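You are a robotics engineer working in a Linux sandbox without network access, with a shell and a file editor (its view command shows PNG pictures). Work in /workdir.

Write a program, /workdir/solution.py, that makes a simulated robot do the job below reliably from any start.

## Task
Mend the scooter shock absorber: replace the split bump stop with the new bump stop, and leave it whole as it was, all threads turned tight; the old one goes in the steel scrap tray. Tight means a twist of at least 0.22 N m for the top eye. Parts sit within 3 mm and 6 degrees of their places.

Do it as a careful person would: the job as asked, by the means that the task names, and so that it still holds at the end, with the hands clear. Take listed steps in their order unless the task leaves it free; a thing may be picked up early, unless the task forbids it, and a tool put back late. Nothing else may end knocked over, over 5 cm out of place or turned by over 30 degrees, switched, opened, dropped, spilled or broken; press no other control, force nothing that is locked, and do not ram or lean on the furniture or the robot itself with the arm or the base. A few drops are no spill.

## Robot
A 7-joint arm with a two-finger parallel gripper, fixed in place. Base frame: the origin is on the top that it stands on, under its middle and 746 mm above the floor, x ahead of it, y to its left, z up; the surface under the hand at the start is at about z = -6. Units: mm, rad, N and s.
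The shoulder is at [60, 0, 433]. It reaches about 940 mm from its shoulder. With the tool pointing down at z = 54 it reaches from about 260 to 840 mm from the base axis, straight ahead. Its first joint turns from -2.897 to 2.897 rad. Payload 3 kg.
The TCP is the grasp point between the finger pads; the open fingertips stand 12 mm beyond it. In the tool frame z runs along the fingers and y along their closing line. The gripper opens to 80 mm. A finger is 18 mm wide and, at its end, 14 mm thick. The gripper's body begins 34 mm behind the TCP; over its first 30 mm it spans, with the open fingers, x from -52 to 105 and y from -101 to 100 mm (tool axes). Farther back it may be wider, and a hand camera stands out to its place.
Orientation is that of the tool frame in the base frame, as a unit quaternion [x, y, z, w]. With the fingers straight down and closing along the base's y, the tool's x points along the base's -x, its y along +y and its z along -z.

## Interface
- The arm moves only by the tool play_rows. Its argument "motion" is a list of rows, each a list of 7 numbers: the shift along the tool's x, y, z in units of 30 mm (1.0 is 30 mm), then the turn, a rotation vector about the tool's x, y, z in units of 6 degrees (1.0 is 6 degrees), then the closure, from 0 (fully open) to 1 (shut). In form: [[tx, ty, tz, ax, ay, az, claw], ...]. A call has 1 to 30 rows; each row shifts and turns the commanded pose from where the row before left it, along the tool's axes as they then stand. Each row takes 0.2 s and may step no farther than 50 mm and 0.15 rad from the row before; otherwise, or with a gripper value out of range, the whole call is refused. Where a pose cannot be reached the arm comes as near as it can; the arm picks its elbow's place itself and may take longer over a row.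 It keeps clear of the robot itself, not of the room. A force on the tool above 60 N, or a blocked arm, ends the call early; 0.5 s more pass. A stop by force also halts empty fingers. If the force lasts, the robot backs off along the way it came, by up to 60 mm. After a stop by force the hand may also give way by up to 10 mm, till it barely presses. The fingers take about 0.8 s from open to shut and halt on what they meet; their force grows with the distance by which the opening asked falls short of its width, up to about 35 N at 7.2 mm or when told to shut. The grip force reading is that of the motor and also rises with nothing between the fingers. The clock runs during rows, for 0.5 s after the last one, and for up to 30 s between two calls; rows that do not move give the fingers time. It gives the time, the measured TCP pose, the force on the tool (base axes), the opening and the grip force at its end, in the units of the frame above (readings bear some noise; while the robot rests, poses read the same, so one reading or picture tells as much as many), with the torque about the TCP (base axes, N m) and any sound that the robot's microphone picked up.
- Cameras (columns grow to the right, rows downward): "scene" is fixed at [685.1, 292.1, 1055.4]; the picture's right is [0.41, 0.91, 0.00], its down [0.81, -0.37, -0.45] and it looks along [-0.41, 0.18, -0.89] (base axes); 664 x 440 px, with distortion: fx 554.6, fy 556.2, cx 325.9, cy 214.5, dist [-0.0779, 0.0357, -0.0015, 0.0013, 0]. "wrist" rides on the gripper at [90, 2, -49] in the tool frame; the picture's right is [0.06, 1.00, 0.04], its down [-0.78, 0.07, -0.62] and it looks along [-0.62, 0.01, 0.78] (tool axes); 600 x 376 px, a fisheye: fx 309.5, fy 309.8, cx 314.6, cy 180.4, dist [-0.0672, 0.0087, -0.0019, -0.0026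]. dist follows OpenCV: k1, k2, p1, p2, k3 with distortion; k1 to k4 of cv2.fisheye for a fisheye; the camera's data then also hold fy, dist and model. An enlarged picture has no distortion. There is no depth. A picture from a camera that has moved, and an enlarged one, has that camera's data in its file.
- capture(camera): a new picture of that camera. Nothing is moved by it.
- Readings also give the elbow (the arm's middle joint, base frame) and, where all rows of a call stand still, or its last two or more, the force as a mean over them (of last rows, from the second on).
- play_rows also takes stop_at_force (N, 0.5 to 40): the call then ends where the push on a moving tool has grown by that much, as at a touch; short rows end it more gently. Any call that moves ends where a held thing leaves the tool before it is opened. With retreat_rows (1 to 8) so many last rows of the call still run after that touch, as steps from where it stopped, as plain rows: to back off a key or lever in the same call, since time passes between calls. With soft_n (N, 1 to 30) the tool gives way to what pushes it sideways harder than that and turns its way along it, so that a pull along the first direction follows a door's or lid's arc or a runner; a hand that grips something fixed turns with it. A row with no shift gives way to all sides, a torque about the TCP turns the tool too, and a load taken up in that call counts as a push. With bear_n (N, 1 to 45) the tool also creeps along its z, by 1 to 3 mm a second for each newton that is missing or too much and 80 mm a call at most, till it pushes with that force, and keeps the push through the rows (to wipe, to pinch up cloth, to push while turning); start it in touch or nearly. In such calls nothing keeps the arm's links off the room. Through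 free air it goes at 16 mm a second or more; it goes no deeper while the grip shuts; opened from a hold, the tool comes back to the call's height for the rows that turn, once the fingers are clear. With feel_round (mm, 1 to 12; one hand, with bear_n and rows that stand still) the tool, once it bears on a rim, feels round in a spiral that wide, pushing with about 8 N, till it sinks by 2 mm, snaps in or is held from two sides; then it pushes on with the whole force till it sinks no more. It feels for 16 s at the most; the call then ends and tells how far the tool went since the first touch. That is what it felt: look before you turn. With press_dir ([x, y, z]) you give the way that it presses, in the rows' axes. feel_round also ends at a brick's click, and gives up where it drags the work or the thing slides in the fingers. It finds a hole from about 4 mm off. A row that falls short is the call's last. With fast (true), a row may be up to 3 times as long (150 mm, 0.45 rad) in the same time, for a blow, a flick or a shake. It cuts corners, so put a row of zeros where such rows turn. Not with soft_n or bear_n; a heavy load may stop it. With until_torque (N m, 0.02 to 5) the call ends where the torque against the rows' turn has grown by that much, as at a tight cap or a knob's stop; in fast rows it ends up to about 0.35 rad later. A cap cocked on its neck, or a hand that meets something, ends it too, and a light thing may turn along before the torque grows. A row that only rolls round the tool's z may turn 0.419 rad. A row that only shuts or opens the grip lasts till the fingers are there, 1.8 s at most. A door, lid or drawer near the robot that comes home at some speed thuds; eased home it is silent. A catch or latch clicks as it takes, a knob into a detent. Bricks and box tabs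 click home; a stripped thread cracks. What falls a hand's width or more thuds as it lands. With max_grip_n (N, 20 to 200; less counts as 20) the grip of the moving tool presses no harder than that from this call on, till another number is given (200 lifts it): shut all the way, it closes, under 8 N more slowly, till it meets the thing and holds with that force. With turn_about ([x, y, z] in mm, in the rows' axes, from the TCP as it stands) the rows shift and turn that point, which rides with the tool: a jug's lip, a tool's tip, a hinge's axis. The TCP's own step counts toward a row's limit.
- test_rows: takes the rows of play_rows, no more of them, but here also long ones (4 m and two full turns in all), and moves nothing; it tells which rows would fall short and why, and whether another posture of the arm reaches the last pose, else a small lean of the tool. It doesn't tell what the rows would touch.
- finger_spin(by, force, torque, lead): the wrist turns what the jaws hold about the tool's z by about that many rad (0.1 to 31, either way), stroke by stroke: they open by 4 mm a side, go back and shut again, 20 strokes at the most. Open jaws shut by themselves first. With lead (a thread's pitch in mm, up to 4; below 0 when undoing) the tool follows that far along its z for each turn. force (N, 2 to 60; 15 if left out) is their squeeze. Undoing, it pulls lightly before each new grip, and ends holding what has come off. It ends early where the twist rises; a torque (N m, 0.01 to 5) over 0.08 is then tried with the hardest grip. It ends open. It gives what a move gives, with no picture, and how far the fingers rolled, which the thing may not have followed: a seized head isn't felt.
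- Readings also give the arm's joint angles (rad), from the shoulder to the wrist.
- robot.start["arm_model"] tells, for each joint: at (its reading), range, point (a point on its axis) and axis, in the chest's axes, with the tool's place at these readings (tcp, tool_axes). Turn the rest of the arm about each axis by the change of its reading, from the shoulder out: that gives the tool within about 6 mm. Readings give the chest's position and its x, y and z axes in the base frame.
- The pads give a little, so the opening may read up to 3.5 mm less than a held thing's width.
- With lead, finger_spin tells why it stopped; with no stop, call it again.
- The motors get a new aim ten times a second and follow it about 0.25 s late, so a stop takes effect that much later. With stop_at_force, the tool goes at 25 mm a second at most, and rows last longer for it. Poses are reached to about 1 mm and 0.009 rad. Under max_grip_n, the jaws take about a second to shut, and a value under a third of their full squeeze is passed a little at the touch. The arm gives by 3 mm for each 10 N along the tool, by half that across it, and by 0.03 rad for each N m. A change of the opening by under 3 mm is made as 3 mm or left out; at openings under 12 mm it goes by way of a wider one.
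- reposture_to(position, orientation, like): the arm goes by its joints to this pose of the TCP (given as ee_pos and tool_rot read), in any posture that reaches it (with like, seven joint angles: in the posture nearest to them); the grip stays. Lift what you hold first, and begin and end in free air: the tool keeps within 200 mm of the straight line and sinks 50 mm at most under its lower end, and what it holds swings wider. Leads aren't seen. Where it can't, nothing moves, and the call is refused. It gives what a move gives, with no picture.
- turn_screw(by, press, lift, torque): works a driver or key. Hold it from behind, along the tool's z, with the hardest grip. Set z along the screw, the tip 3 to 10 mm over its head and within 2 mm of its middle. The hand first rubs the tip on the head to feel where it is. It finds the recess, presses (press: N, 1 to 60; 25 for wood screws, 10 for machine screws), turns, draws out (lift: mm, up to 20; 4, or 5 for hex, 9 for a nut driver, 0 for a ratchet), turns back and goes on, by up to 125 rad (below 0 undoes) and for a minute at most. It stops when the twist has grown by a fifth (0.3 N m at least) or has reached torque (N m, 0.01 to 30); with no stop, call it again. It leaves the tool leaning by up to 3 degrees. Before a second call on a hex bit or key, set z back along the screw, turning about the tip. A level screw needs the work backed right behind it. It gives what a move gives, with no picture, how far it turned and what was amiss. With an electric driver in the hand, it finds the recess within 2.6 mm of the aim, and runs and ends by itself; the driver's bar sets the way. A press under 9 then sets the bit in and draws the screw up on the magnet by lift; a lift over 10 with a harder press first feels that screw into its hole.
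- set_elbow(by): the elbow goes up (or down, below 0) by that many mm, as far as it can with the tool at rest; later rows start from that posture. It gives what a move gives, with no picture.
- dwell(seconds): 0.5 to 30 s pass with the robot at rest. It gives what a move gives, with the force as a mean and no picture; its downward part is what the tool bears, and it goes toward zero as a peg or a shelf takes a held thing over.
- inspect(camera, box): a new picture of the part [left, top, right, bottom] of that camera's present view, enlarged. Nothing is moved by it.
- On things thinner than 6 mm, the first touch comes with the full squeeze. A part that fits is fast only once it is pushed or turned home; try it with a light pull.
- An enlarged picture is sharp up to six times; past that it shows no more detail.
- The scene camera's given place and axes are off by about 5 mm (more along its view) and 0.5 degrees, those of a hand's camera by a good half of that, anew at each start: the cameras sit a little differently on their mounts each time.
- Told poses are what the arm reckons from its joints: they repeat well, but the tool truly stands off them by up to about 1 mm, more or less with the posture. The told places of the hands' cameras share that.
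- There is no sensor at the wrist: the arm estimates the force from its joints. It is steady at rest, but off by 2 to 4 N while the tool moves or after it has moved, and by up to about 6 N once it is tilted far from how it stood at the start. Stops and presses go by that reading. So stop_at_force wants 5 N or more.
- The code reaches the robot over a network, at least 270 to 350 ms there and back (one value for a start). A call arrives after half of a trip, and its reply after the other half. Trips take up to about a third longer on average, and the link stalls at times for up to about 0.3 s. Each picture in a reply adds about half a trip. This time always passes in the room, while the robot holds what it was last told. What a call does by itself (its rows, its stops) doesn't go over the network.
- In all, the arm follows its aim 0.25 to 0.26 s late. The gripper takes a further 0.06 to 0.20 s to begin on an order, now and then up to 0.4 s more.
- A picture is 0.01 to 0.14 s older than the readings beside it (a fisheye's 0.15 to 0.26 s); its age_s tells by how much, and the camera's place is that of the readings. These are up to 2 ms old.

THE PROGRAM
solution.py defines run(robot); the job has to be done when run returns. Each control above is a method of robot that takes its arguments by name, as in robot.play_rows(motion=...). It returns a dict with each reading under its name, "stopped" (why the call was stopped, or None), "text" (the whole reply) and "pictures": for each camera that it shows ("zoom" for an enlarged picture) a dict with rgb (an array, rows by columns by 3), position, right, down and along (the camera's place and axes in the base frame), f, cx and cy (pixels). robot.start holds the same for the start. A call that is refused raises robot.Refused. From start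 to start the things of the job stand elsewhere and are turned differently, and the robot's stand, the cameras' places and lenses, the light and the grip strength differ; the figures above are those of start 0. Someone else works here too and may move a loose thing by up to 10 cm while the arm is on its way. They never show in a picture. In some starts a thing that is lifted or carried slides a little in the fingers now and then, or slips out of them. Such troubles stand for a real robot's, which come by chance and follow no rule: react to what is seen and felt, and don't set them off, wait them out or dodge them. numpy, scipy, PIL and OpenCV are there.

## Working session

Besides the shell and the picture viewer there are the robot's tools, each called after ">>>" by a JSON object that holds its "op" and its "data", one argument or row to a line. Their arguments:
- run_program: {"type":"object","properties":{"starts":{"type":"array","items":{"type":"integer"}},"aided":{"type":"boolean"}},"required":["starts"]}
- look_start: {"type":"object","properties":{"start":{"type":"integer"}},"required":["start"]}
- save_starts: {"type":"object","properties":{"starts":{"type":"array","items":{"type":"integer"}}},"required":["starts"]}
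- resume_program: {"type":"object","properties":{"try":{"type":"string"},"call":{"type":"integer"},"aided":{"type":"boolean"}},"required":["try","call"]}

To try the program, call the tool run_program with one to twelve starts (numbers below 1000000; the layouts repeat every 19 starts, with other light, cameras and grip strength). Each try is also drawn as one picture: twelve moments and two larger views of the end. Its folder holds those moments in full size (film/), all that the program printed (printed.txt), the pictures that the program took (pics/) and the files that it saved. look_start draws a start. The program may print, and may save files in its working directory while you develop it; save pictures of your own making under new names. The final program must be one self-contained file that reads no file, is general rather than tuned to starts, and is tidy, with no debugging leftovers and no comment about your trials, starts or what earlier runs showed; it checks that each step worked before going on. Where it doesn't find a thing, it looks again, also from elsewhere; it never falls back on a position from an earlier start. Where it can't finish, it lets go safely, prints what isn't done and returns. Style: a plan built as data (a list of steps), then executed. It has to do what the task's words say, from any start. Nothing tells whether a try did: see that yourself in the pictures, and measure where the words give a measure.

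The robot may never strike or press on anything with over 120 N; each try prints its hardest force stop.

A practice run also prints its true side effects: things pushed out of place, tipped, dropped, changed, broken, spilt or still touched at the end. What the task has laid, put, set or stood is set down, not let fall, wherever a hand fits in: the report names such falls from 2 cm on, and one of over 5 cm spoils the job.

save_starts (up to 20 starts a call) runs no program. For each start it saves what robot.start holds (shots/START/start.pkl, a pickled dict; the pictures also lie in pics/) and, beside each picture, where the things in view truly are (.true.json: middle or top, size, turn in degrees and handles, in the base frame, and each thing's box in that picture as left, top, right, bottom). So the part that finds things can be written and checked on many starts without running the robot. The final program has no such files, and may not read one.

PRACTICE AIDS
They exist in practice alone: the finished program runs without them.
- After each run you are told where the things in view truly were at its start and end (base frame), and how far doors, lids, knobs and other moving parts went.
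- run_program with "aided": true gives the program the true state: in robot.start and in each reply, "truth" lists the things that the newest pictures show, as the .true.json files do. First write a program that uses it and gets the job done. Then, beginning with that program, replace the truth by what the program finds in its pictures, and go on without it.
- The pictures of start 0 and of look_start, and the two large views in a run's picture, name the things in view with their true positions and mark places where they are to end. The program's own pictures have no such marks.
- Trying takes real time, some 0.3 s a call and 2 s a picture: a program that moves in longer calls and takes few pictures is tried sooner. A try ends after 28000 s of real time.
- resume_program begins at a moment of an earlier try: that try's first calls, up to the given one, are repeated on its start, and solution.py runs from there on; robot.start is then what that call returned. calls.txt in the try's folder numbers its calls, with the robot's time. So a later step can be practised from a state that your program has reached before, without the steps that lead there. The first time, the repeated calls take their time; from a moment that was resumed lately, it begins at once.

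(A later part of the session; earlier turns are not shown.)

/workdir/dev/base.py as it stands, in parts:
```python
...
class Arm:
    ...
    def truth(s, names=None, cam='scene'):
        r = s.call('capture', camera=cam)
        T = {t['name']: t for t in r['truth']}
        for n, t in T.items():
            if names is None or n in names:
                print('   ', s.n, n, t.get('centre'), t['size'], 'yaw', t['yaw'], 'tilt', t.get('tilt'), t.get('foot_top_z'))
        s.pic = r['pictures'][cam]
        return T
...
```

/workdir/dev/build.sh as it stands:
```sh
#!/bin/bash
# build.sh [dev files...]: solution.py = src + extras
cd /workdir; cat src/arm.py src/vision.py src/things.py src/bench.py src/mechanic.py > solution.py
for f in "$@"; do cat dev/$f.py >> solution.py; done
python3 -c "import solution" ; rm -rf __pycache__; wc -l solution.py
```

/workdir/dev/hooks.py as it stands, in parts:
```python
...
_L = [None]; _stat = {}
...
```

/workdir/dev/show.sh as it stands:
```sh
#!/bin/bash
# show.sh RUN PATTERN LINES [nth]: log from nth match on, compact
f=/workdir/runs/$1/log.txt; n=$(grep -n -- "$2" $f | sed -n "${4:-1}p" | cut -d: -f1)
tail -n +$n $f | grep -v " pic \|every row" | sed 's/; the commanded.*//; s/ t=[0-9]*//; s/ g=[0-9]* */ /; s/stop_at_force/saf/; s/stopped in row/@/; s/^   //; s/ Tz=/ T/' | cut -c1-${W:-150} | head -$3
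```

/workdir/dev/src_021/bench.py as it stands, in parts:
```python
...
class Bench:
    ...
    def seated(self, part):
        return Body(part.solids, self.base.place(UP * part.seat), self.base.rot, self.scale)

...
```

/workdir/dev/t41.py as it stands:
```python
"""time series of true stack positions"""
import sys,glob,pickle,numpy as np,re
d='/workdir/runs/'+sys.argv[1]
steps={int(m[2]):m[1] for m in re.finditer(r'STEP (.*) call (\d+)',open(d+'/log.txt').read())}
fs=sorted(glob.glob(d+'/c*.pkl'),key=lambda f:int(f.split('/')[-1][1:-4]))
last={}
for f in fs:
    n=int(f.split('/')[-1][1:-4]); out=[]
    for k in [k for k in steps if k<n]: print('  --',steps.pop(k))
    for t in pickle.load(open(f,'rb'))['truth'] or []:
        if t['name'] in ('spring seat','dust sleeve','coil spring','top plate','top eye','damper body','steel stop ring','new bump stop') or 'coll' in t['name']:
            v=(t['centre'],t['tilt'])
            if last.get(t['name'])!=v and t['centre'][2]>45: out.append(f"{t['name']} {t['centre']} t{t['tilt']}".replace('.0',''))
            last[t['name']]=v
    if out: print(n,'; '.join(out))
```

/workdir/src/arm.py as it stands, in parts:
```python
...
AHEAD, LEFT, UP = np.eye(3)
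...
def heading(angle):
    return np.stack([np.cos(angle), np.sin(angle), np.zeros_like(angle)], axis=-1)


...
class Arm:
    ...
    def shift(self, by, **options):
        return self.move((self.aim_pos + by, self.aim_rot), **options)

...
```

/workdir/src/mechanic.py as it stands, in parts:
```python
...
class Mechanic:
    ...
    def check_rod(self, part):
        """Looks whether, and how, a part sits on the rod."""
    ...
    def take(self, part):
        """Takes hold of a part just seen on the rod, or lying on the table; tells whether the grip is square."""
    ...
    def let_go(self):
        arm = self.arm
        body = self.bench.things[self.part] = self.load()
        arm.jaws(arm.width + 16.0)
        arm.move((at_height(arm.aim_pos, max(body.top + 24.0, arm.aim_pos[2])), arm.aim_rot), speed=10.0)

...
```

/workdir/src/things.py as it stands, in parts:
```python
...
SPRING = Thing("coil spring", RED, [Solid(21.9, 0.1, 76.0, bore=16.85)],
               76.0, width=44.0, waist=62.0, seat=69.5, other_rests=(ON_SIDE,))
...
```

```bash
cd /workdir && W=140 dev/show.sh 034_start11082 "^402 " 125 | cut -c1-130
```

```text
# ROD[-0.3,-0.3,3.8] top eye err [-0.1,0.2,-0.1] yaw 124.1 tilt 0.2 (0.98, 0.77) true [303,276,173] yaw 124 tilt 0
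# > take top eye
# CHOSE [302.9,276.2,181.0] twist 1.32 lean 0.0 open 45 room 95 
404 [18] p=[303.0,276.6,219.7] y=-55.9 tl=0.0 F=[1.1,-2.3,0.6] T-0.01 w=44.9 
405 [6] saf=10 p=[303.1,276.7,195.0] y=-55.9 tl=0.0 F=[1.3,-1.6,0.8] T0.01 w=44.9 
406 [3] saf=10 p=[302.7,276.8,190.1] y=-55.9 tl=0.0 F=[1.8,-3.0,-1.0] T0.11 w=44.9 
407 [3] saf=10 p=[302.8,275.2,184.7] y=-55.5 tl=0.0 F=[2.0,-1.4,-0.5] T-0.06 w=44.9 
408 [2] saf=10 p=[302.8,275.1,180.8] y=-55.5 tl=0.0 F=[0.5,-2.0,-1.4] T-0.18 w=44.9 
409 [2] p=[303.1,275.3,180.8] y=-55.5 tl=0.0 F=[0.5,-2.3,-1.1] T-0.15 w=20.7 
410 [1] max_grip_n=40.0 p=[303.5,275.5,180.9] y=-55.5 tl=0.1 F=[-0.2,-2.2,-0.5] T-0.16 w=19.7 
# > screw_home
411 [2] p=[303.5,275.5,180.9] y=-55.5 tl=0.0 F=[-1.2,-3.0,2.4] T-0.17 w=19.7 
412 [6] p=[302.4,276.0,180.4] y=-176.2 tl=0.0 F=[-0.8,1.7,3.3] T-0.06 w=19.7 
413 [1] p=[302.4,276.0,180.4] y=-176.2 tl=0.0 F=[1.9,-0.9,1.0] T-0.05 w=45.9 
414 [8] p=[302.7,275.7,179.0] y=4.2 tl=0.1 F=[1.6,-0.4,-0.8] T-0.04 w=45.9 
415 [2] p=[302.8,275.7,179.1] y=3.8 tl=0.1 F=[0.8,-0.4,-0.6] T0.0 w=20.7 
416 [1] max_grip_n=40.0 p=[302.8,276.0,179.2] y=3.9 tl=0.1 F=[-0.6,2.8,-0.7] T-0.02 w=19.7 
417 [8] p=[303.1,276.0,178.6] y=-176.2 tl=0.2 F=[1.3,1.1,0.5] T0.18 w=19.7 
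418 [1] p=[303.1,276.0,178.5] y=-176.2 tl=0.2 F=[1.2,0.2,0.4] T0.19 w=45.9 
419 [8] p=[303.0,276.1,178.4] y=4.0 tl=0.1 F=[0.3,-1.0,-0.4] T-0.05 w=45.9 
420 [2] p=[303.0,276.0,178.4] y=3.7 tl=0.1 F=[0.3,-1.1,-0.3] T-0.07 w=20.4 
421 [1] max_grip_n=40.0 p=[303.0,276.2,178.4] y=3.7 tl=0.1 F=[0.8,-0.4,-0.4] T-0.1 w=19.7 
422 [8] p=[303.0,276.0,177.9] y=-176.2 tl=0.3 F=[-1.5,0.7,1.3] T0.14 w=19.7 
423 [1] p=[303.2,275.0,177.7] y=-176.2 tl=0.2 F=[0.3,-2.0,0.7] T0.15 w=45.9 
424 [8] p=[303.2,275.3,177.8] y=4.0 tl=0.2 F=[0.2,-0.6,-0.3] T-0.04 w=45.9 
425 [2] p=[303.0,275.4,177.7] y=3.8 tl=0.2 F=[0.1,-0.4,-0.3] T-0.04 w=20.7 
426 [1] max_grip_n=40.0 p=[302.8,276.1,177.5] y=4.0 tl=0.1 F=[-3.3,0.9,4.7] T-0.25 w=19.7 
427 [8] p=[303.1,276.2,176.8] y=-176.1 tl=0.2 F=[-0.2,1.4,0.4] T0.01 w=19.7 
428 [1] p=[303.1,276.2,176.8] y=-176.2 tl=0.2 F=[2.0,-2.2,0.1] T0.0 w=45.9 
429 [8] p=[303.0,275.8,176.8] y=4.1 tl=0.1 F=[1.3,-1.4,-1.0] T-0.04 w=45.9 
430 [2] p=[303.1,275.7,176.9] y=3.6 tl=0.1 F=[1.3,-1.8,-0.8] T-0.03 w=21.8 
431 [1] max_grip_n=40.0 p=[303.1,276.2,176.9] y=3.7 tl=0.1 F=[1.9,2.9,-0.4] T0.09 w=19.7 
432 [6] p=[303.1,276.2,176.5] y=-123.9 tl=0.1 F=[0.6,1.5,1.9] T-0.17 w=19.7 
433 [19] until_torque=0.575 p=[303.1,276.2,176.3] y=-176.0 tl=0.1 F=[-1.1,1.6,-0.7] T0.08 w=19.7 
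434 [1] p=[302.8,276.1,176.3] y=-176.1 tl=0.1 F=[1.2,-2.0,-0.8] T0.09 w=45.9 
435 [8] p=[302.5,275.9,176.2] y=4.4 tl=0.2 F=[0.9,-0.5,0.0] T0.08 w=45.9 
436 [2] p=[302.5,275.7,176.1] y=4.0 tl=0.1 F=[-1.4,1.3,0.5] T0.08 w=21.1 
437 [1] max_grip_n=40.0 p=[302.5,276.2,176.1] y=3.8 tl=0.0 F=[3.9,4.7,-4.9] T-0.08 w=19.7 
438 [30] until_torque=0.485 p=[302.5,276.3,176.0] y=-4.9 tl=0.0 F=[5.1,2.1,-2.8] T-0.01 w=19.7 @ 4: the torque grew by the amount 
439 [1] p=[302.5,276.3,176.0] y=-6.0 tl=0.0 F=[-0.3,-1.7,1.7] T-0.22 w=19.7 
440 [1] p=[302.5,276.3,176.0] y=-6.9 tl=0.1 F=[-4.7,-5.0,10.7] T-0.08 w=19.7 
441 [1] p=[302.5,276.3,176.0] y=-8.3 tl=0.3 F=[-0.5,-2.2,5.7] T-0.2 w=19.7 
442 [1] p=[302.5,276.3,176.0] y=-9.3 tl=0.4 F=[-4.4,-3.8,9.0] T-0.1 w=19.7 
443 [1] p=[302.5,276.3,176.0] y=-10.4 tl=0.2 F=[5.9,2.7,-7.0] T0.0 w=19.7 
444 [1] p=[302.5,276.3,176.0] y=-11.7 tl=0.3 F=[1.6,0.8,-3.7] T-0.06 w=19.7 
445 [1] p=[302.5,276.3,176.0] y=-13.0 tl=0.3 F=[4.9,2.6,-6.1] T-0.14 w=19.7 
446 [1] p=[302.5,276.3,176.0] y=-14.0 tl=0.5 F=[-0.4,-0.7,6.1] T-0.26 w=19.7 
447 [30] until_torque=0.665 p=[303.0,276.4,175.7] y=-99.8 tl=0.2 F=[4.1,0.8,0.0] T-0.14 w=19.7 
448 [27] until_torque=0.545 p=[303.3,276.0,175.5] y=-176.6 tl=0.2 F=[3.2,0.5,3.3] T-0.13 w=19.7 
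449 [1] p=[302.6,275.3,175.5] y=-176.6 tl=0.1 F=[0.4,-1.1,2.8] T0.03 w=45.9 
450 [8] p=[302.9,275.8,175.3] y=4.0 tl=0.1 F=[-0.8,-0.1,-0.2] T0.0 w=45.9 
451 [2] p=[302.7,276.4,175.2] y=3.6 tl=0.1 F=[-0.9,-0.2,-1.1] T0.0 w=21.8 
452 [1] max_grip_n=40.0 p=[302.8,276.2,175.2] y=3.6 tl=0.1 F=[-0.7,-0.2,-0.1] T-0.02 w=19.7 
453 [30] until_torque=0.425 p=[302.9,276.4,174.9] y=-82.3 tl=0.2 F=[1.5,-1.9,-0.4] T-0.12 w=19.7 
454 [30] until_torque=0.525 p=[303.3,276.1,174.8] y=-168.1 tl=0.2 F=[-1.0,-1.4,0.9] T0.18 w=19.7 
455 [4] until_torque=0.22500000000000003 p=[303.0,276.1,174.7] y=-176.8 tl=0.2 F=[1.1,0.2,2.2] T0.15 w=20.1 
456 [1] p=[303.0,276.1,174.7] y=-176.9 tl=0.2 F=[1.4,-0.8,2.2] T0.16 w=44.9 
457 [8] p=[302.7,276.7,175.1] y=3.6 tl=0.1 F=[-1.4,-1.4,-0.5] T-0.08 w=44.9 
458 [2] p=[302.5,276.5,175.1] y=3.3 tl=0.1 F=[0.2,-1.2,-1.6] T-0.08 w=20.7 
459 [1] max_grip_n=40.0 p=[302.8,276.1,174.8] y=3.3 tl=0.1 F=[-0.6,-2.1,0.1] T-0.06 w=19.7 
460 [30] until_torque=0.465 p=[302.7,276.3,174.7] y=-19.0 tl=0.1 F=[0.2,-0.3,0.4] T-0.83 w=19.7 @ 10: the torque grew by the amoun
461 [1] p=[302.7,276.3,174.7] y=-19.0 tl=0.1 F=[1.6,-0.4,0.3] T-0.21 w=19.7 
462 [1] p=[302.7,276.3,174.7] y=-19.5 tl=0.1 F=[1.5,-1.7,0.4] T0.24 w=19.7 
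463 [1] p=[302.7,276.3,174.7] y=-20.6 tl=0.2 F=[1.6,-2.3,0.0] T0.6 w=20.1 
464 [1] p=[302.7,276.3,174.7] y=-21.9 tl=0.2 F=[1.5,-2.5,-0.8] T0.49 w=20.1 
# BORNE 0.535 yaw -21.9
# > unscrew 18.23147888268852
465 [5] p=[302.7,276.2,174.7] y=-6.1 tl=0.1 F=[0.6,-0.2,-0.6] T0.05 w=19.7 
466 [1] p=[302.7,276.1,174.7] y=4.2 tl=0.1 F=[-1.3,-1.7,0.0] T-0.2 w=19.7 
467 [1] p=[302.7,276.2,174.7] y=4.2 tl=0.0 F=[-0.5,-1.3,-0.9] T-0.18 w=45.9 
468 [8] p=[302.3,276.5,175.0] y=-176.2 tl=0.1 F=[0.2,-1.3,1.3] T0.06 w=45.9 
469 [2] p=[302.6,276.4,175.0] y=-175.8 tl=0.1 F=[0.5,-1.9,1.3] T0.14 w=20.7 
470 [1] max_grip_n=40.0 p=[302.7,276.1,175.0] y=-175.9 tl=0.1 F=[0.5,-1.4,1.7] T0.02 w=19.7 
471 [8] p=[303.3,276.1,175.7] y=4.7 tl=0.3 F=[5.8,-1.5,-0.2] T-0.13 w=19.7 
472 [1] p=[303.3,276.1,175.7] y=4.8 tl=0.3 F=[-1.0,-1.2,-0.7] T-0.04 w=45.9 
473 [8] p=[302.3,275.9,175.6] y=-176.0 tl=0.1 F=[1.8,-0.7,0.8] T0.15 w=45.9 
474 [2] p=[302.2,275.9,175.5] y=-175.9 tl=0.1 F=[2.0,-0.7,0.4] T0.18 w=20.4 
475 [1] max_grip_n=40.0 p=[302.3,276.1,175.6] y=-176.0 tl=0.1 F=[2.6,-0.4,0.4] T0.25 w=19.7 
476 [8] p=[303.5,276.2,176.6] y=4.4 tl=0.1 F=[4.7,-1.5,-0.5] T-0.17 w=19.7 
477 [1] p=[303.6,276.2,176.6] y=4.5 tl=0.1 F=[0.6,-0.8,-0.6] T-0.18 w=45.9 
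478 [8] p=[302.6,275.8,176.5] y=-176.2 tl=0.3 F=[1.4,-1.2,0.0] T0.28 w=45.9 
479 [2] p=[301.9,276.4,176.3] y=-175.8 tl=0.3 F=[1.5,-0.1,-0.9] T0.1 w=20.7 
480 [1] max_grip_n=40.0 p=[301.8,276.0,176.2] y=-175.8 tl=0.3 F=[-1.0,-2.3,0.9] T0.14 w=19.7 
481 [8] p=[304.2,276.3,176.8] y=4.1 tl=0.4 F=[6.1,-1.1,-2.0] T-0.3 w=19.7 
482 [1] p=[304.2,276.3,176.8] y=4.1 tl=0.4 F=[-0.8,-1.6,-0.3] T-0.2 w=45.9 
483 [8] p=[302.3,276.0,177.5] y=-176.3 tl=0.3 F=[1.0,-0.9,1.2] T0.14 w=45.9 
484 [2] p=[302.4,276.0,177.3] y=-175.9 tl=0.3 F=[0.8,-1.1,1.1] T0.11 w=20.7 
485 [1] max_grip_n=40.0 p=[302.4,276.0,177.3] y=-175.9 tl=0.3 F=[1.0,-1.1,1.2] T0.11 w=19.7 
486 [8] p=[303.4,276.2,178.1] y=4.6 tl=0.2 F=[3.5,-2.4,-0.4] T-0.28 w=19.7 
487 [1] p=[303.5,276.3,178.1] y=5.0 tl=0.1 F=[-1.3,-2.2,-0.8] T-0.07 w=45.9 
488 [8] p=[302.9,276.1,177.4] y=-176.1 tl=0.3 F=[0.5,-3.6,1.6] T-0.04 w=45.9 
489 [2] p=[302.7,275.9,177.6] y=-175.8 tl=0.2 F=[0.9,-2.9,1.9] T-0.1 w=20.7 
490 [1] max_grip_n=40.0 p=[302.7,276.0,177.6] y=-175.8 tl=0.3 F=[1.7,-2.3,1.8] T-0.08 w=19.7 
491 [8] p=[303.3,276.2,178.3] y=4.5 tl=0.2 F=[6.6,-0.6,-5.1] T-0.06 w=19.7 
492 [1] p=[303.3,276.2,178.2] y=4.9 tl=0.0 F=[-0.2,-1.1,1.2] T-0.22 w=45.9 
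493 [8] p=[302.2,276.4,178.9] y=-176.3 tl=0.2 F=[1.6,-0.2,1.7] T0.02 w=45.9 
494 [2] p=[302.3,276.3,178.7] y=-175.9 tl=0.1 F=[1.4,-0.1,1.7] T0.02 w=20.7 
495 [1] max_grip_n=40.0 p=[302.1,276.1,178.6] y=-175.9 tl=0.2 F=[1.7,-0.1,1.9] T0.06 w=19.7 
496 [6] p=[303.4,275.7,178.7] y=-58.4 tl=0.1 F=[3.7,-3.7,-0.2] T-0.39 w=19.7 
497 [3] p=[303.5,276.1,179.2] y=4.4 tl=0.3 F=[0.7,-3.2,6.4] T-0.06 w=19.7 
498 [3] p=[303.5,276.1,179.4] y=4.2 tl=0.1 F=[10.0,6.2,-29.6] T-0.12 w=19.7 
499 [2] p=[303.4,276.1,179.5] y=4.2 tl=0.1 F=[9.1,-0.9,-9.0] T0.03 w=19.7 
500 [1] p=[302.0,276.4,179.0] y=4.2 tl=0.2 F=[0.2,-1.6,-1.8] T-0.06 w=45.9 
501 [8] p=[302.4,276.2,178.6] y=-176.0 tl=0.2 F=[1.4,-1.6,0.4] T0.07 w=45.9 
502 [2] p=[302.4,276.3,179.0] y=-175.6 tl=0.1 F=[1.4,-1.9,-0.5] T0.14 w=20.7 
503 [1] max_grip_n=40.0 p=[302.5,276.0,179.0] y=-175.6 tl=0.2 F=[0.9,-2.0,-0.2] T0.12 w=19.7 
504 [8] p=[303.0,276.2,179.7] y=4.2 tl=0.3 F=[3.4,-0.1,-0.7] T-0.14 w=19.7 
505 [3] p=[302.9,275.6,184.4] y=4.4 tl=0.2 F=[2.8,0.2,-3.9] T-0.06 w=19.7 
506 [2] p=[302.3,276.2,188.3] y=10.0 tl=0.2 F=[0.6,-0.7,0.3] T-0.13 w=19.7 
507 [15] saf=6 p=[303.0,276.2,179.9] y=10.0 tl=0.1 F=[7.5,0.7,-12.7] T-0.19 w=19.7 @ 11: touch
# > let_go
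508 [1] p=[303.0,276.2,179.9] y=10.0 tl=0.0 F=[0.2,-1.5,-1.1] T-0.14 w=35.7 
509 [5] p=[302.3,276.7,218.7] y=10.0 tl=0.2 F=[0.9,-1.8,-1.4] T-0.27 w=35.7 
510 [23] p=[302.7,276.5,224.1] y=-130.8 tl=0.1 F=[0.3,-1.6,1.1] T0.01 w=35.7 
# ROD[-0.1,-0.5,4.3] top eye err [-0.0,0.0,0.3] yaw -170.6 tilt 0.3 (0.99, 0.88) true [303,276,173] yaw -170 tilt 0
# > take top eye
# CHOSE [302.9,276.1,181.4] twist -0.68 lean 0.0 open 45 room 119 
513 [13] p=[302.0,275.7,220.4] y=-169.9 tl=0.3 F=[1.8,-1.5,0.6] T0.33 w=44.9 
514 [6] saf=10 p=[302.2,275.8,196.0] y=-169.9 tl=0.3 F=[0.7,-0.7,1.1] T0.13 w=44.9 
515 [3] saf=10 p=[302.5,276.2,189.3] y=-170.8 tl=0.2 F=[2.1,-1.5,0.5] T0.1 w=44.9 
516 [2] saf=10 p=[302.8,276.3,185.8] y=-170.7 tl=0.2 F=[0.3,-1.6,1.5] T0.02 w=44.9 
517 [2] saf=10 p=[302.7,276.2,181.1] y=-170.2 tl=0.2 F=[-0.7,-1.5,1.2] T0.01 w=44.9 
518 [2] p=[302.7,276.2,181.1] y=-170.2 tl=0.2 F=[-0.7,-1.4,1.2] T0.02 w=21.4 
519 [1] max_grip_n=40.0 p=[302.7,275.9,181.1] y=-170.2 tl=0.2 F=[-0.4,-1.6,1.1] T0.01 w=19.7 
# > screw_home
```

```bash
cd /workdir && for r in 034_start33 021_start58 019_start41 019_start49; do echo == $r; python3 dev/t41.py $r | sed -n '/fit the dust/,$p'; done
```

```text
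== 034_start33
  -- fit the dust sleeve
284 dust sleeve [239, 496, 236] t1
294 spring seat [240, 498, 61] t0; dust sleeve [240, 497, 103] t0
  -- fit the coil spring
311 coil spring [239, 496, 239] t0
321 dust sleeve [240, 498, 103] t0; coil spring [240, 499, 107] t0
  -- fit the top plate
338 top plate [239, 496, 202] t1
347 top plate [240, 498, 154] t0
  -- screw the top eye on tight
364 top eye [239, 495, 220] t0
373 top eye [240, 497, 191] t0
495 top plate [240, 497, 154] t0
564 top eye [240, 497, 185] t0
  -- take the hand clear and look the work over
== 021_start58
  -- fit the dust sleeve
258 dust sleeve [260, 437, 237] t0
268 steel stop ring [259, 435, 132] t0; dust sleeve [259, 436, 107] t0
  -- fit the coil spring
283 coil spring [261, 437, 241] t0
293 coil spring [259, 436, 111] t0
  -- fit the top plate
308 top plate [260, 437, 206] t0
317 top plate [259, 435, 157] t0
  -- screw the top eye on tight
332 top eye [261, 437, 213] t0
341 top eye [259, 435, 191] t0
459 spring seat [259, 434, 66] t0; new bump stop [259, 434, 117] t0; coil spring [259, 433, 111] t0; top plate [259, 434, 157] t0
519 top eye [259, 435, 187] t0
== 019_start41
  -- fit the dust sleeve
  -- fit the dust sleeve
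333 dust sleeve [175, 409, 223] t180
343 dust sleeve [175, 409, 96] t180
  -- fit the coil spring
359 coil spring [175, 409, 227] t1
369 dust sleeve [176, 408, 96] t180; coil spring [177, 408, 100] t0
  -- fit the top plate
384 top plate [175, 410, 194] t0
393 top plate [176, 408, 144] t0
  -- screw the top eye on tight
410 top eye [176, 411, 210] t1
420 top eye [175, 408, 178] t0
481 top eye [175, 408, 173] t0
539 top eye [175, 408, 178] t0
605 top eye [175, 408, 173] t0
== 019_start49
  -- fit the dust sleeve
287 dust sleeve [308, 400, 210] t0
297 new bump stop [308, 398, 100] t0; dust sleeve [308, 398, 91] t0
  -- fit the coil spring
312 coil spring [307, 399, 215] t0
322 spring seat [309, 399, 54] t0; dust sleeve [308, 399, 91] t0; coil spring [307, 399, 95] t0
  -- fit the top plate
337 top plate [307, 398, 184] t0
346 top plate [309, 398, 136] t0
  -- screw the top eye on tight
361 top eye [307, 397, 200] t0
370 top eye [308, 398, 169] t0
441 top plate [308, 398, 136] t0; top eye [308, 398, 163] t0
506 top eye [308, 398, 169] t0
571 top eye [308, 398, 163] t0
634 top eye [308, 398, 169] t0
700 top plate [308, 399, 136] t0; top eye [308, 398, 163] t0
```

```bash
cd /workdir && cat > dev/probe.py <<'E'

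def _play(m):
    arm, bench, L = m.arm, m.bench, _L[0]
    m.check_rod(SPRING); home = np.array(L.truth['coil spring']['centre'])
    out = []
    for k in range(8):
        m.bench.things[SPRING] = bench.seated(SPRING)
        m.take(SPRING)
        p0 = arm.pos
        way = heading(k * np.pi / 4 + 0.2)
        arm.shift(UP * 1.0); arm.shift(way * 4.5, speed=0.5, stop_at_force=12); arm.shift(-UP * 1.5)
        p1 = arm.pos; F = np.round(arm.reading['contact_force'])
        m.let_go(); m.check_rod(SPRING)
        t = L.truth['coil spring']; s = L.truth.get('dust sleeve')
        print(k, 'hand', np.round((p1 - bench.tip)[:2], 1), 'F', F, 'spring', (t['centre'] - home)[:2], t['tilt'], 'sleeve', (s['centre'] - home)[:2], 'seen', np.round((bench.things[SPRING].middle - bench.tip)[:2], 1))
    print('scale', bench.scale, 'tip', np.round(bench.tip, 1), home)
PLAN = PLAN[:5] + [('probe', _play)]
E
dev/build.sh logger hooks probe
```

```text
1568 solution.py
```

>>> {"op": "run_program", "data": {
  "starts": [34,58,0],
  "aided": true
}}

```text
start 34: the program ran to its end; ended at 425 s after 241 calls; force stops 0; side effects: none; picture: runs/035_start34/film.png
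truly, at the start (base frame, mm): spring seat middle [156.0, 461.0, 65.0], turned 46.0 degrees; new bump stop middle [161.0, 577.0, 6.0], turned -152.0 degrees; dust sleeve middle [156.0, 461.0, 106.0], turned 46.0 degrees; coil spring middle [156.0, 461.0, 110.0], turned 46.0 degrees; top plate middle [156.0, 461.0, 156.0], turned 46.0 degrees; top eye middle [156.0, 461.0, 186.0], turned 46.0 degrees; scrap top [384.0, 424.0, 0.0], turned -178.0 degrees
truly, at the end (base frame, mm): spring seat middle [157.0, 461.0, 65.0], turned 46.0 degrees; new bump stop middle [161.0, 577.0, 6.0], turned -152.0 degrees; steel stop ring middle [156.0, 460.0, 131.0], turned 44.0 degrees; dust sleeve middle [156.0, 460.0, 106.0], turned 45.0 degrees; coil spring middle [157.0, 458.0, 110.0], turned 45.0 degrees; top plate middle [244.0, 346.0, 2.0], turned 27.0 degrees; top eye middle [285.0, 530.0, 21.0], turned -105.0 degrees; scrap top [384.0, 424.0, 0.0], turned -178.0 degrees; leaflet middle [10.0, 685.0, 125.0], turned 67.0 degrees; steel scrap tray middle [384.0, 424.0, 8.0], turned -178.0 degrees
0 hand [3.4 0.9] F [-6. -3.  2.] spring [3. 0.] 0 sleeve [1. 0.] seen [2.7 0.2]
1 hand [1.4 1.6] F [ -5. -10.   1.] spring [1. 2.] 0 sleeve [1. 1.] seen [0.2 0.8]
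2 hand [-0.7  0.9] F [ 0. -2.  3.] spring [0. 3.] 0 sleeve [0. 1.] seen [-0.7  1.5]
3 hand [-1.6  1.4] F [ 7. -9.  5.] spring [-1.  2.] 0 sleeve [0. 1.] seen [-1.3  1.8]
4 hand [-3.4 -1.1] F [ 5. -4.  2.] spring [-3.  0.] 0 sleeve [-1.  0.] seen [-3.1  0.3]
5 hand [-1.3 -2.8] F [ 3.  2. -1.] spring [-1. -2.] 0 sleeve [-1. -1.] seen [-0.9 -1.5]
6 hand [ 0.6 -0.6] F [ 1. -1. -1.] spring [ 0. -3.] 0 sleeve [ 0. -1.] seen [ 0.4 -1.6]
7 hand [ 1.3 -0.5] F [-6.  0.  0.] spring [ 1. -3.] 0 sleeve [ 0. -1.] seen [ 0.6 -1.6]
scale 1.0531416986423328 tip [155.4 461.4 178.1] [156. 461. 110.]
The shock absorber is mended.

start 58: the program ran to its end; ended at 413 s after 225 calls; force stops 0; side effects: none; picture: runs/035_start58/film.png
truly, at the start (base frame, mm): spring seat middle [259.0, 435.0, 66.0], turned 40.0 degrees; new bump stop middle [359.0, 384.0, 8.0], turned 151.0 degrees; coil spring middle [259.0, 435.0, 111.0], turned 40.0 degrees; top plate middle [259.0, 435.0, 157.0], turned 40.0 degrees; top eye middle [259.0, 435.0, 188.0], turned 79.0 degrees; scrap top [382.0, 715.0, 2.0], turned 38.0 degrees
truly, at the end (base frame, mm): spring seat middle [260.0, 435.0, 66.0], turned 39.0 degrees; new bump stop middle [359.0, 384.0, 8.0], turned 151.0 degrees; steel stop ring middle [259.0, 434.0, 132.0], turned 39.0 degrees; dust sleeve middle [260.0, 434.0, 107.0], turned 41.0 degrees; coil spring middle [261.0, 432.0, 111.0], turned 41.0 degrees; top plate middle [300.0, 270.0, 5.0], turned 19.0 degrees; top eye middle [383.0, 510.0, 23.0], turned -120.0 degrees; scrap top [382.0, 715.0, 2.0], turned 38.0 degrees; leaflet middle [34.0, 516.0, 127.0], turned 53.0 degrees; steel scrap tray middle [382.0, 715.0, 10.0], turned 38.0 degrees
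0 hand [2.6 0.2] F [-5. -1.  2.] spring [3. 0.] 0 sleeve [ 1. -1.] seen [ 2.4 -0.5]
1 hand [2.1 2.2] F [-6. -6.  4.] spring [2. 0.] 0 sleeve [1. 0.] seen [ 1.2 -0.1]
2 hand [-0.7  2.5] F [-2. -8.  6.] spring [0. 2.] 0 sleeve [0. 0.] seen [-0.5  1.8]
3 hand [-2.7  1.1] F [ 2. -6.  0.] spring [-1.  2.] 0 sleeve [0. 1.] seen [-1.6  1.6]
4 hand [-4.  -0.9] F [ 2. -0.  0.] spring [-2.  0.] 0 sleeve [-1.  0.] seen [-2.8  0.1]
5 hand [-1.7 -1.6] F [ 3.  5. -0.] spring [-1. -1.] 0 sleeve [0. 0.] seen [-1.  -0.9]
6 hand [ 0.6 -2.6] F [-1.  7. -1.] spring [ 1. -2.] 0 sleeve [ 0. -1.] seen [ 0.7 -1.4]
7 hand [ 2.  -1.4] F [-5.  4.  2.] spring [ 2. -3.] 0 sleeve [ 1. -1.] seen [ 1.4 -2.3]
scale 1.0392658689463765 tip [259.5 434.3 179.5] [259. 435. 111.]
The shock absorber is mended.

start 0: the program ran to its end; ended at 588 s after 323 calls; force stops 0; side effects: none; picture: runs/035_start0/film.png
truly, at the start (base frame, mm): spring seat middle [219.0, 372.0, 61.0], turned 49.0 degrees; new bump stop middle [250.0, 476.0, 3.0], turned 123.0 degrees; dust sleeve middle [219.0, 372.0, 101.0], turned 49.0 degrees; coil spring middle [219.0, 372.0, 106.0], turned 49.0 degrees; top plate middle [219.0, 372.0, 151.0], turned 49.0 degrees; top eye middle [219.0, 372.0, 181.0], turned 49.0 degrees; scrap top [381.0, 664.0, -3.0], turned 31.0 degrees
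truly, at the end (base frame, mm): spring seat middle [219.0, 371.0, 61.0], turned 49.0 degrees; new bump stop middle [250.0, 476.0, 3.0], turned 123.0 degrees; steel stop ring middle [219.0, 371.0, 126.0], turned 45.0 degrees; dust sleeve middle [219.0, 370.0, 101.0], turned 52.0 degrees; coil spring middle [220.0, 369.0, 106.0], turned 52.0 degrees; top plate middle [362.0, 391.0, 0.0], turned 26.0 degrees; top eye middle [342.0, 296.0, 18.0], turned -135.0 degrees; scrap top [381.0, 664.0, -3.0], turned 31.0 degrees; leaflet middle [80.0, 530.0, 132.0], turned 47.0 degrees; steel scrap tray middle [381.0, 664.0, 6.0], turned 31.0 degrees
find the scrap tray and the new bump stop: the scrap tray was not found
find the scrap tray and the new bump stop: the scrap tray was not found
find the scrap tray and the new bump stop: the scrap tray was not found
0 hand [3.3 1. ] F [-6. -1.  2.] spring [2. 0.] 0 sleeve [1. 0.] seen [2.5 0.2]
1 hand [0.4 1.7] F [-6. -8.  4.] spring [0. 2.] 0 sleeve [0. 1.] seen [0.2 1.7]
2 hand [-1.3  0.9] F [ -0. -12.   7.] spring [-1.  2.] 0 sleeve [0. 1.] seen [-0.3  1.8]
3 hand [-1.8  0.8] F [ 6. -6.  2.] spring [-1.  2.] 0 sleeve [0. 1.] seen [-0.8  1.9]
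4 hand [-3.4 -1.3] F [ 2. -1. -0.] spring [-3.  1.] 0 sleeve [-1.  0.] seen [-2.5  0.8]
5 hand [-1.6 -2.3] F [2. 6. 1.] spring [-2. -2.] 0 sleeve [-1. -1.] seen [-1.  -0.9]
6 hand [ 0.9 -1.3] F [-2. 11.  1.] spring [-1. -2.] 0 sleeve [-1. -1.] seen [-0.3 -1.5]
7 hand [ 2.1 -1.7] F [-5.  5.  1.] spring [ 1. -3.] 0 sleeve [ 0. -2.] seen [ 1.6 -1.8]
scale 1.0322971023595198 tip [218.4 371.6 172.8] [219. 372. 106.]
The shock absorber is mended.
```

```bash
cd /workdir; grep -n "TABLE scrap\|STEP\|SURVEY" runs/035_start0/log.txt | cut -c1-170 | head -60; sed -n '/^def recognise/,$p' src/vision.py
```

```text
1:   # STEP make sure that the arm is free to come forward call 0 free_run 0.0
2:   # STEP survey the absorber and the table call 0 free_run 0.0
24:   # SURVEY tip [218.4,371.6,172.8] level -5.6 scale 1.0323 yaw 48.3 tilt [0.0003,-0.0] mount [-1.358,-1.597,7.691,-0.004,-0.002,-0.001]
25:   # SURVEY err xy [-0.6,-0.4] level 0.4 plate -0.5 yaw 49.0 leaflet [13.0,173.0,-5.0] -1.0
26:   # STEP find the scrap tray and the new bump stop call 21 free_run 0.0
35:   # TABLE scrap tray NONE unseen
37:   # TABLE scrap tray NONE unseen
51:   # STEPFAIL find the scrap tray and the new bump stop the scrap tray was not found
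56:   # STEP find the scrap tray and the new bump stop call 42 free_run 0.0
65:   # TABLE scrap tray NONE unseen
67:   # TABLE scrap tray NONE unseen
79:   # STEPFAIL find the scrap tray and the new bump stop the scrap tray was not found
84:   # STEP find the scrap tray and the new bump stop call 62 free_run 0.0
93:   # TABLE scrap tray NONE unseen
95:   # TABLE scrap tray NONE unseen
107:   # STEPFAIL find the scrap tray and the new bump stop the scrap tray was not found
112:   # STEP find the scrap tray and the new bump stop call 82 free_run 0.0
121:   # TABLE scrap tray err [324.0,732.6,5.8] yaw 30.1 tilt 0.0 (0.63, 1.0) unseen
125:   # TABLE scrap tray NONE unseen
129:   # TABLE scrap tray NONE unseen
133:   # TABLE scrap tray NONE unseen
137:   # TABLE scrap tray NONE unseen
140:   # STEP unscrew the top eye call 102 free_run 0.0
238:   # STEP take off the top plate call 189 free_run 27.83119129432035
def recognise(view, thing, guesses, radius, spread, screens, frame=np.eye(3), doubts=0.0):
    """The thing's body as the picture shows it within `radius` of one of the guesses, or None."""
    scores, middles = slide(view, guesses, radius, 0.8 * thing.slack, screens)
    ways, doubts = frame * spread[:3], np.broadcast_to(doubts, len(guesses))
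    best, best_score = None, thing.least_support
    for i in np.argsort(scores * (doubts - 1.0))[:7]:
        body = guesses[i]
        for _ in range(3):
            pixel = view.project(body.middle)
            slopes = 100 * (view.project(body.middle + 0.01 * ways.T) - pixel).T
            body = body.moved(ways @ np.linalg.lstsq(slopes, middles[i] - pixel, rcond=None)[0])
        body, _ = snap([view], body, spread, thing.slack, frame, screens)
        score = support(view, body, screens, 0.5 * thing.slack) * (1.0 - doubts[i])
        if score > best_score and tint(view, body, thing.colour, screens) > 0.5:
            best, best_score = body, score
    return best


def triangulate(views, guesses, radius, screens=()):
    """The guess that fits all the views best, moved to where their sight lines meet."""
    slides = [slide(view, guesses, radius, 1.2, screens) for view in views]
    best = np.sum([scores for scores, _ in slides], axis=0).argmax()
    rays = [view.ray(middles[best]) for view, (_, middles) in zip(views, slides)]
    across = [np.eye(3) - np.outer(ray, ray) for ray in rays]
    middle = np.linalg.solve(sum(across), sum(a @ view.position for a, view in zip(across, views)))
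    return guesses[best].moved(middle - guesses[best].middle)
```

```bash
cd /workdir && sed -n '1,/^def recognise/p' src/vision.py; cat dev/t14.py
```

```text
BLUE = ((220, 310), (5, 60))
RED = ((-15, 52), (22, 120))
BROWN = ((15, 85), (6, 45))
YELLOW = ((62, 115), (20, 120))
GREY = ((0, 360), (0, 10))


class View:
    """A picture with its camera; `mount` corrects the camera's place and turn in its own axes."""

    def __init__(self, picture, mount=np.zeros(6)):
        axes = np.column_stack([picture["right"], picture["down"], picture["along"]])
        self.axes = Rotation.from_matrix(axes).as_matrix()
        self.position = picture["position"] + self.axes @ mount[:3]
        self.axes = self.axes @ turn(mount[3:])
        self.focal = np.array([picture["f"], picture.get("fy", picture["f"])])
        self.centre = np.array([picture["cx"], picture["cy"]])
        self.lens, self.dist = picture.get("model"), picture.get("dist")
        self.size = np.array(picture["rgb"].shape[1::-1])
        lab = cv2.cvtColor(np.asarray(picture["rgb"], np.float32) / 255.0, cv2.COLOR_RGB2Lab)
        self.lab = cv2.GaussianBlur(lab, (0, 0), 0.8)
        greys = self.lab[(np.linalg.norm(self.lab[..., 1:], axis=2) < 17) & (self.lab[..., 0] > 30)]
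        if len(greys):
            cast = np.median(greys, axis=0)
            unclipped = np.clip((100.0 - self.lab[..., :1]) / 5.0, 0.0, 1.0)
            self.lab[..., 1:] -= cast[1:] * unclipped * (self.lab[..., :1] + 16) / (cast[0] + 16)

    def coloured(self, colour):
        """The pixels whose hue and chroma lie in a colour's ranges."""
        (first, last), (least, most) = colour
        chroma, hue = cv2.cartToPolar(self.lab[..., 1].copy(), self.lab[..., 2].copy(), angleInDegrees=True)
        return ((hue - first) % 360 <= last - first) & (chroma >= least) & (chroma < most)

    @cached_property
    def bare(self):
        """The pixels of the bare table: the largest smooth grey patch."""
        light = cv2.GaussianBlur(self.lab[..., 0], (0, 0), 0.8)
        smooth = (np.hypot(*np.gradient(light)) < 1.5) & (light > 15) & self.coloured(GREY)
        patches, _ = ndimage.label(ndimage.binary_opening(smooth, iterations=2))
        return patches == np.bincount(patches.ravel(), minlength=2)[1:].argmax() + 1

    def local(self, points):
        return (points - self.position) @ self.axes

    def pixels(self, local):
        """Pixels of points given in the camera's axes."""
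        flat, depth = local[..., :2], local[..., 2:]
        side = np.linalg.norm(flat, axis=-1, keepdims=True) + 1e-9
        if self.lens == "fisheye":
            angle = np.arctan2(side, depth)
            bend = np.polyval([*self.dist[::-1], 1.0], np.minimum(angle, 1.2) ** 2)
            return self.centre + self.focal * flat / side * angle * bend
        flat = flat / np.maximum(depth, 0.2 * side)
        if self.dist is not None:
            k1, k2, p1, p2, k3 = self.dist
            r2 = np.minimum((flat ** 2).sum(axis=-1, keepdims=True), 1.2)
            skew = np.array([p2, p1])
            flat = flat * (np.polyval([k3, k2, k1, 1.0], r2) + 2 * (flat @ skew)[..., None]) + r2 * skew
        return self.centre + self.focal * flat

    def project(self, points):
        return self.pixels(self.local(points))

    def ray(self, pixel):
        """The direction in the room that a pixel shows."""
        slope = (pixel - self.centre) / self.focal
        for _ in range(12):
            angle = np.linalg.norm(slope) + 1e-9
            ray = np.r_[slope, angle / np.tan(angle) if self.lens == "fisheye" else 1.0]
            slope = slope + (pixel - self.pixels(ray)) / self.focal
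        return self.axes @ unit(ray)

    def shows(self, pixels, margin=3.0):
        inside = np.all((pixels > margin) & (pixels < self.size - 1 - margin), axis=-1)
        if self.lens == "fisheye":
            inside &= np.linalg.norm(pixels - self.centre, axis=-1) < 0.97 * self.focal[0] - margin
        return inside

    def density(self, point):
        """Pixels to the millimetre at a point."""
        across = unit(np.cross(point - self.position, self.axes[:, 1]))
        return float(np.linalg.norm(self.project(point + across) - self.project(point)))

    def read(self, image, points):
        """Values of a map of this picture at points in the room; NaN where they are out of view."""
        pixels = self.project(points)
        col, row = np.moveaxis(np.clip(np.rint(pixels), 0, self.size - 1).astype(int), -1, 0)
        values = image[row, col].astype(float)
        values[~self.shows(pixels)] = np.nan
        return values

    def covered(self, bodies):
        """The pixels that bodies take up."""
        mask = np.zeros(self.size[::-1], np.uint8)
        for body in bodies:
            for solid in body.solids:
                local = self.local(body.place(solid.points))
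                local = local[local[:, 2] > 5.0]
                if len(local):
                    cv2.fillConvexPoly(mask, cv2.convexHull(np.rint(self.pixels(local)).astype(np.int32)), 1)
        return mask > 0


class Solid:
    """A convex prism or cone: its faces, and samples of the edges that a picture may show."""

    def __init__(self, radius, bottom, top, sides=48, flare=1.0, stretch=1.0, bore=None, sunk=0.0, flanks=True):
        spokes = heading((np.arange(sides) + 0.5) * 2 * np.pi / sides) * [1.0, stretch, 1.0]
        low = spokes * radius + UP * bottom
        high = spokes * radius * flare + UP * top
        walls = unit(np.cross(np.roll(low, -1, axis=0) - low, high - low))
        rims = [(low, -UP, walls), (high, UP, walls)]
        if bore:
            rims += [(spokes * bore + UP * (bottom + sunk), -UP, -UP), (spokes * bore + UP * (top - sunk), UP, UP)]
        rounded = sides > 8
        lines = [(rim, np.roll(rim, -1, axis=0), one, other, 0.0, 1 if rounded else 40 // sides)
                 for rim, one, other in rims]
        if flanks:
            count = int(np.clip(6 * (top - bottom) / radius, 1, 16))
            lines.append((low, high, walls, np.roll(walls, 1, axis=0), float(rounded), count))
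        edges = np.concatenate([
            np.stack(np.broadcast_arrays(start + (end - start) * (i + 0.5) / count, unit(end - start),
                                         one, other, smooth), axis=1)
            for start, end, one, other, smooth, count in lines for i in range(count)])
        self.points, self.tangents, self.faces = edges[:, 0], edges[:, 1], edges[:, 2:4]
        self.smooth = edges[:, 4, 0] > 0
        self.normals = np.vstack([walls, -UP, UP])
        self.offsets = np.r_[(walls * low).sum(axis=1), -bottom, top]

    def moved(self, shift, rot=np.eye(3)):
        solid = copy(self)
        solid.points, solid.tangents = self.points @ rot.T + shift, self.tangents @ rot.T
        solid.faces, solid.normals = self.faces @ rot.T, self.normals @ rot.T
        solid.offsets = self.offsets + solid.normals @ shift
        return solid

    def facing(self, eye):
        front = np.einsum("nfk,nk->nf", self.faces, eye - self.points) > 0
        return np.where(self.smooth, front[:, 0] != front[:, 1], front.any(axis=1))

    def hides(self, points, eye, margin):
        """Whether the sight lines from the points to the eye pass through this solid."""
        rate = unit(eye - points) @ self.normals.T + 1e-9
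        reach = (self.offsets + margin - points @ self.normals.T) / rate
        enter = np.where(rate < 0, reach, 0.0).max(axis=1)
        return enter + 0.5 < np.where(rate > 0, reach, np.inf).min(axis=1)


def block(length, breadth, bottom, top, at=np.zeros(3), **shape):
    return Solid(length / np.sqrt(2.0), bottom, top, sides=4, stretch=breadth / length, **shape).moved(at)


class Body:
    """Solids at a place, with a turn and a size."""

    def __init__(self, solids, pos, rot=np.eye(3), scale=1.0):
        self.solids, self.pos, self.rot, self.scale = solids, np.array(pos, float), rot, scale

    @property
    def axis(self):
        return self.rot[:, 2]

    @cached_property
    def hull(self):
        return self.place(np.vstack([solid.points for solid in self.solids]))

    @property
    def middle(self):
        return (self.hull.min(axis=0) + self.hull.max(axis=0)) / 2

    @property
    def bottom(self):
        return self.hull[:, 2].min()

    @property
    def top(self):
        return self.hull[:, 2].max()

    def place(self, points):
        return self.pos + self.scale * np.asarray(points) @ self.rot.T

    def own(self, points):
        return (points - self.pos) @ np.linalg.inv(self.rot).T / self.scale

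    def moved(self, shift=np.zeros(3), rot=np.eye(3), about=np.zeros(3)):
        return Body(self.solids, about + rot @ (self.pos - about) + shift, rot @ self.rot, self.scale)

    def depth(self, points):
        """About how deep points lie inside the body; negative outside."""
        own = self.own(points)
        return self.scale * np.max([(s.offsets - own @ s.normals.T).min(axis=-1) for s in self.solids], axis=0)

    def gap(self, other):
        return -max(self.depth(other.hull).max(), other.depth(self.hull).max())

    def hides(self, points, eye, margin=1.0):
        return np.any([solid.hides(self.own(points), self.own(eye), margin) for solid in self.solids], axis=0)

    def outline(self, eye, screens=()):
        """Edge samples and their directions, in the body's own axes, that are seen from `eye`."""
        points, tangents = [], []
        for solid in self.solids:
            seen = np.flatnonzero(solid.facing(self.own(eye)))
            for other in self.solids:
                if other is not solid:
                    seen = seen[~other.hides(solid.points[seen], self.own(eye), -0.05)]
            for screen in screens:
                seen = seen[~screen.hides(self.place(solid.points[seen]), eye)]
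            points.append(solid.points[seen])
            tangents.append(solid.tangents[seen])
        return np.vstack(points), np.vstack(tangents)


def drawn(view, body, screens=()):
    """A body's visible edge samples with their pixels and their normals in the picture."""
    points, tangents = body.outline(view.position, screens)
    pixels = view.project(body.place(points))
    along = unit(view.project(body.place(points + 0.05 * tangents)) - pixels)
    return points, pixels, along[:, ::-1] * [1.0, -1.0]


def nearest_edges(view, pixels, normals, reach):
    """For each pixel, the offset of the likeliest edge along its normal and how distinct that is."""
    offsets = np.arange(-np.ceil(reach) - 2, np.ceil(reach) + 3)
    along = normals[:, ::-1] * [1.0, -1.0]
    profile = 0.0
    for aside in (-3.0, -1.5, 0.0, 1.5, 3.0):
        grid = (pixels + along * aside)[:, None] + normals[:, None] * offsets[:, None]
        profile = profile + cv2.remap(view.lab, grid.astype(np.float32), None, cv2.INTER_LINEAR,
                                      borderMode=cv2.BORDER_REPLICATE) / 5.0
    slope = np.linalg.norm(profile[:, 2:] - profile[:, :-2], axis=2) / 2.0
    before, here, after = slope[:, :-2], slope[:, 1:-1], slope[:, 2:]
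    distinct = np.where((here >= before) & (here > after), here ** 2 / (here ** 2 + 1.0), 0.0)
    best = (np.arange(len(pixels)), (distinct * np.exp(-(offsets[2:-2] / reach) ** 2)).argmax(axis=1))
    fraction = (after - before)[best] / np.maximum(2 * (2 * here - before - after)[best], 1e-6)
    return offsets[2:-2][best[1]] + np.clip(fraction, -0.5, 0.5), distinct[best]


def support(view, body, screens=(), tolerance=0.5):
    """The share of a body's edges that the picture shows where they should be."""
    _, pixels, normals = drawn(view, body, screens)
    shown = view.shows(pixels)
    if shown.sum() < 0.35 * len(body.outline(view.position)[0]):
        return 0.0
    reach = max(1.5, tolerance * view.density(body.middle))
    offset, distinct = nearest_edges(view, pixels[shown], normals[shown], reach)
    return float(np.mean((np.abs(offset) < reach) * np.clip(2 * distinct - 0.4, 0, 1)))


def snap(views, body, spread, slack=1.0, frame=np.eye(3), screens=(), mount=np.zeros(6)):
    """Pulls a body's edges onto those of the pictures.

    `spread` tells how far its shift and turn (in the axes `frame`), its size and the camera's
    mount may be off. Returns the fitted body and mount.
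    """
    spread = np.r_[spread, np.zeros(13 - len(spread))]
    free = np.flatnonzero(spread)
    change = np.r_[np.zeros(7), mount]

    def changed(by):
        return Body(body.solids, body.pos + frame @ by[:3], turn(frame @ by[3:6]) @ body.rot,
                    body.scale * (1 + by[6]))

    def seen(view, points, by):
        return view.pixels((view.local(changed(by).place(points)) - by[7:10]) @ turn(by[10:]))

    for reach in slack * np.array([2.0, 1.5, 1.0, 0.6, 0.4, 0.4]):
        rows, wants = [np.eye(len(free))], [-change[free] / spread[free]]
        for view in views:
            points, pixels, normals = drawn(view, changed(change), screens)
            shown = view.shows(pixels)
            if not shown.any():
                continue
            points, normals = points[shown], normals[shown]
            pixels = seen(view, points, change)
            span = max(2.0, reach * view.density(body.middle))
            offset, distinct = nearest_edges(view, pixels, normals, span)
            weight = np.sqrt(distinct / (1 + (2 * offset / span) ** 2)) / span
            slopes = [((seen(view, points, change + 0.01 * spread * np.eye(13)[i]) - pixels) * normals).sum(axis=1)
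                      for i in free]
            rows.append(100 * np.column_stack(slopes) * weight[:, None])
            wants.append(offset * weight)
        change[free] += spread[free] * np.linalg.lstsq(np.vstack(rows), np.concatenate(wants), rcond=None)[0]
    return changed(change), change[7:]


def slide(view, guesses, radius, cell=0.8, screens=()):
    """Slides each guessed body's outline over the picture; returns the scores and where the middles end."""
    density = view.density(guesses[0].middle)
    zoom = min(1.0, 1.0 / (cell * density))
    lab = cv2.resize(view.lab, None, fx=zoom, fy=zoom, interpolation=cv2.INTER_AREA)
    gx, gy = (cv2.Sobel(lab, cv2.CV_32F, *order, scale=0.125) for order in ((1, 0), (0, 1)))
    slopes = [np.linalg.norm(gx * np.cos(a) + gy * np.sin(a), axis=2) for a in np.arange(12) * np.pi / 12]
    span = int(radius * density * zoom) + 1
    maps = []
    for i, slope in enumerate(slopes):
        edge = np.maximum(slope - 2 * slopes[i - 6] - 0.3, 0.0).astype(np.float32)
        maps.append(np.pad(cv2.GaussianBlur(edge / (edge + 1.5), (0, 0), 0.7), span))
    scores, middles = [], []
    for body in guesses:
        _, pixels, normals = drawn(view, body, screens)
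        shown = view.shows(pixels, 1.0 / zoom)
        bins = np.rint(bearing(normals.T) * 12 / np.pi).astype(int) % 12
        score = np.zeros((2 * span + 1, 2 * span + 1), np.float32)
        for (col, row), i in zip(((pixels[shown] + 0.5) * zoom).astype(int), bins[shown]):
            score += maps[i][row:row + 2 * span + 1, col:col + 2 * span + 1]
        best = np.array(np.unravel_index(score.argmax(), score.shape))[::-1]
        scores.append(score.max() / max(shown.sum(), 0.7 * len(shown), 30))
        middles.append(view.project(body.middle) + (best - span) / zoom)
    return np.array(scores), np.array(middles)


def tint(view, body, colour, screens=()):
    """The share of a body's picture that has this colour."""
    core = body.middle + 0.88 * (body.hull - body.middle)
    for screen in screens:
        core = core[~screen.hides(core, view.position)]
    values = view.read(view.coloured(colour), core)
    return np.sum(values == 1) / max(np.isfinite(values).sum(), 1)


def recognise(view, thing, guesses, radius, spread, screens, frame=np.eye(3), doubts=0.0):
"""t14.py RUN n n ... : refit and draw these asks"""
from replay import *
ims=[]
for a in sys.argv[1:]:
    if '_' in a: run=a; asks={x['n']:x for x in stream(run,'asks')}; continue
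    o=ask(run,asks[int(a)]); ims.append(draw(o)); b=o['b']
    print(run,a,o['tag'],o['thing'],o['err'],o['dt'],None if b is None else round(support(View(o['r']['pic'],o['m'].mount),b,[o['m'].fingers()]),2), o['t'] and (o['t']['tilt'],o['t']['size']))
os.remove('a.png'); sheet(ims,'a.png',int(os.environ.get('C',3)),float(os.environ.get('S',.85)))
```

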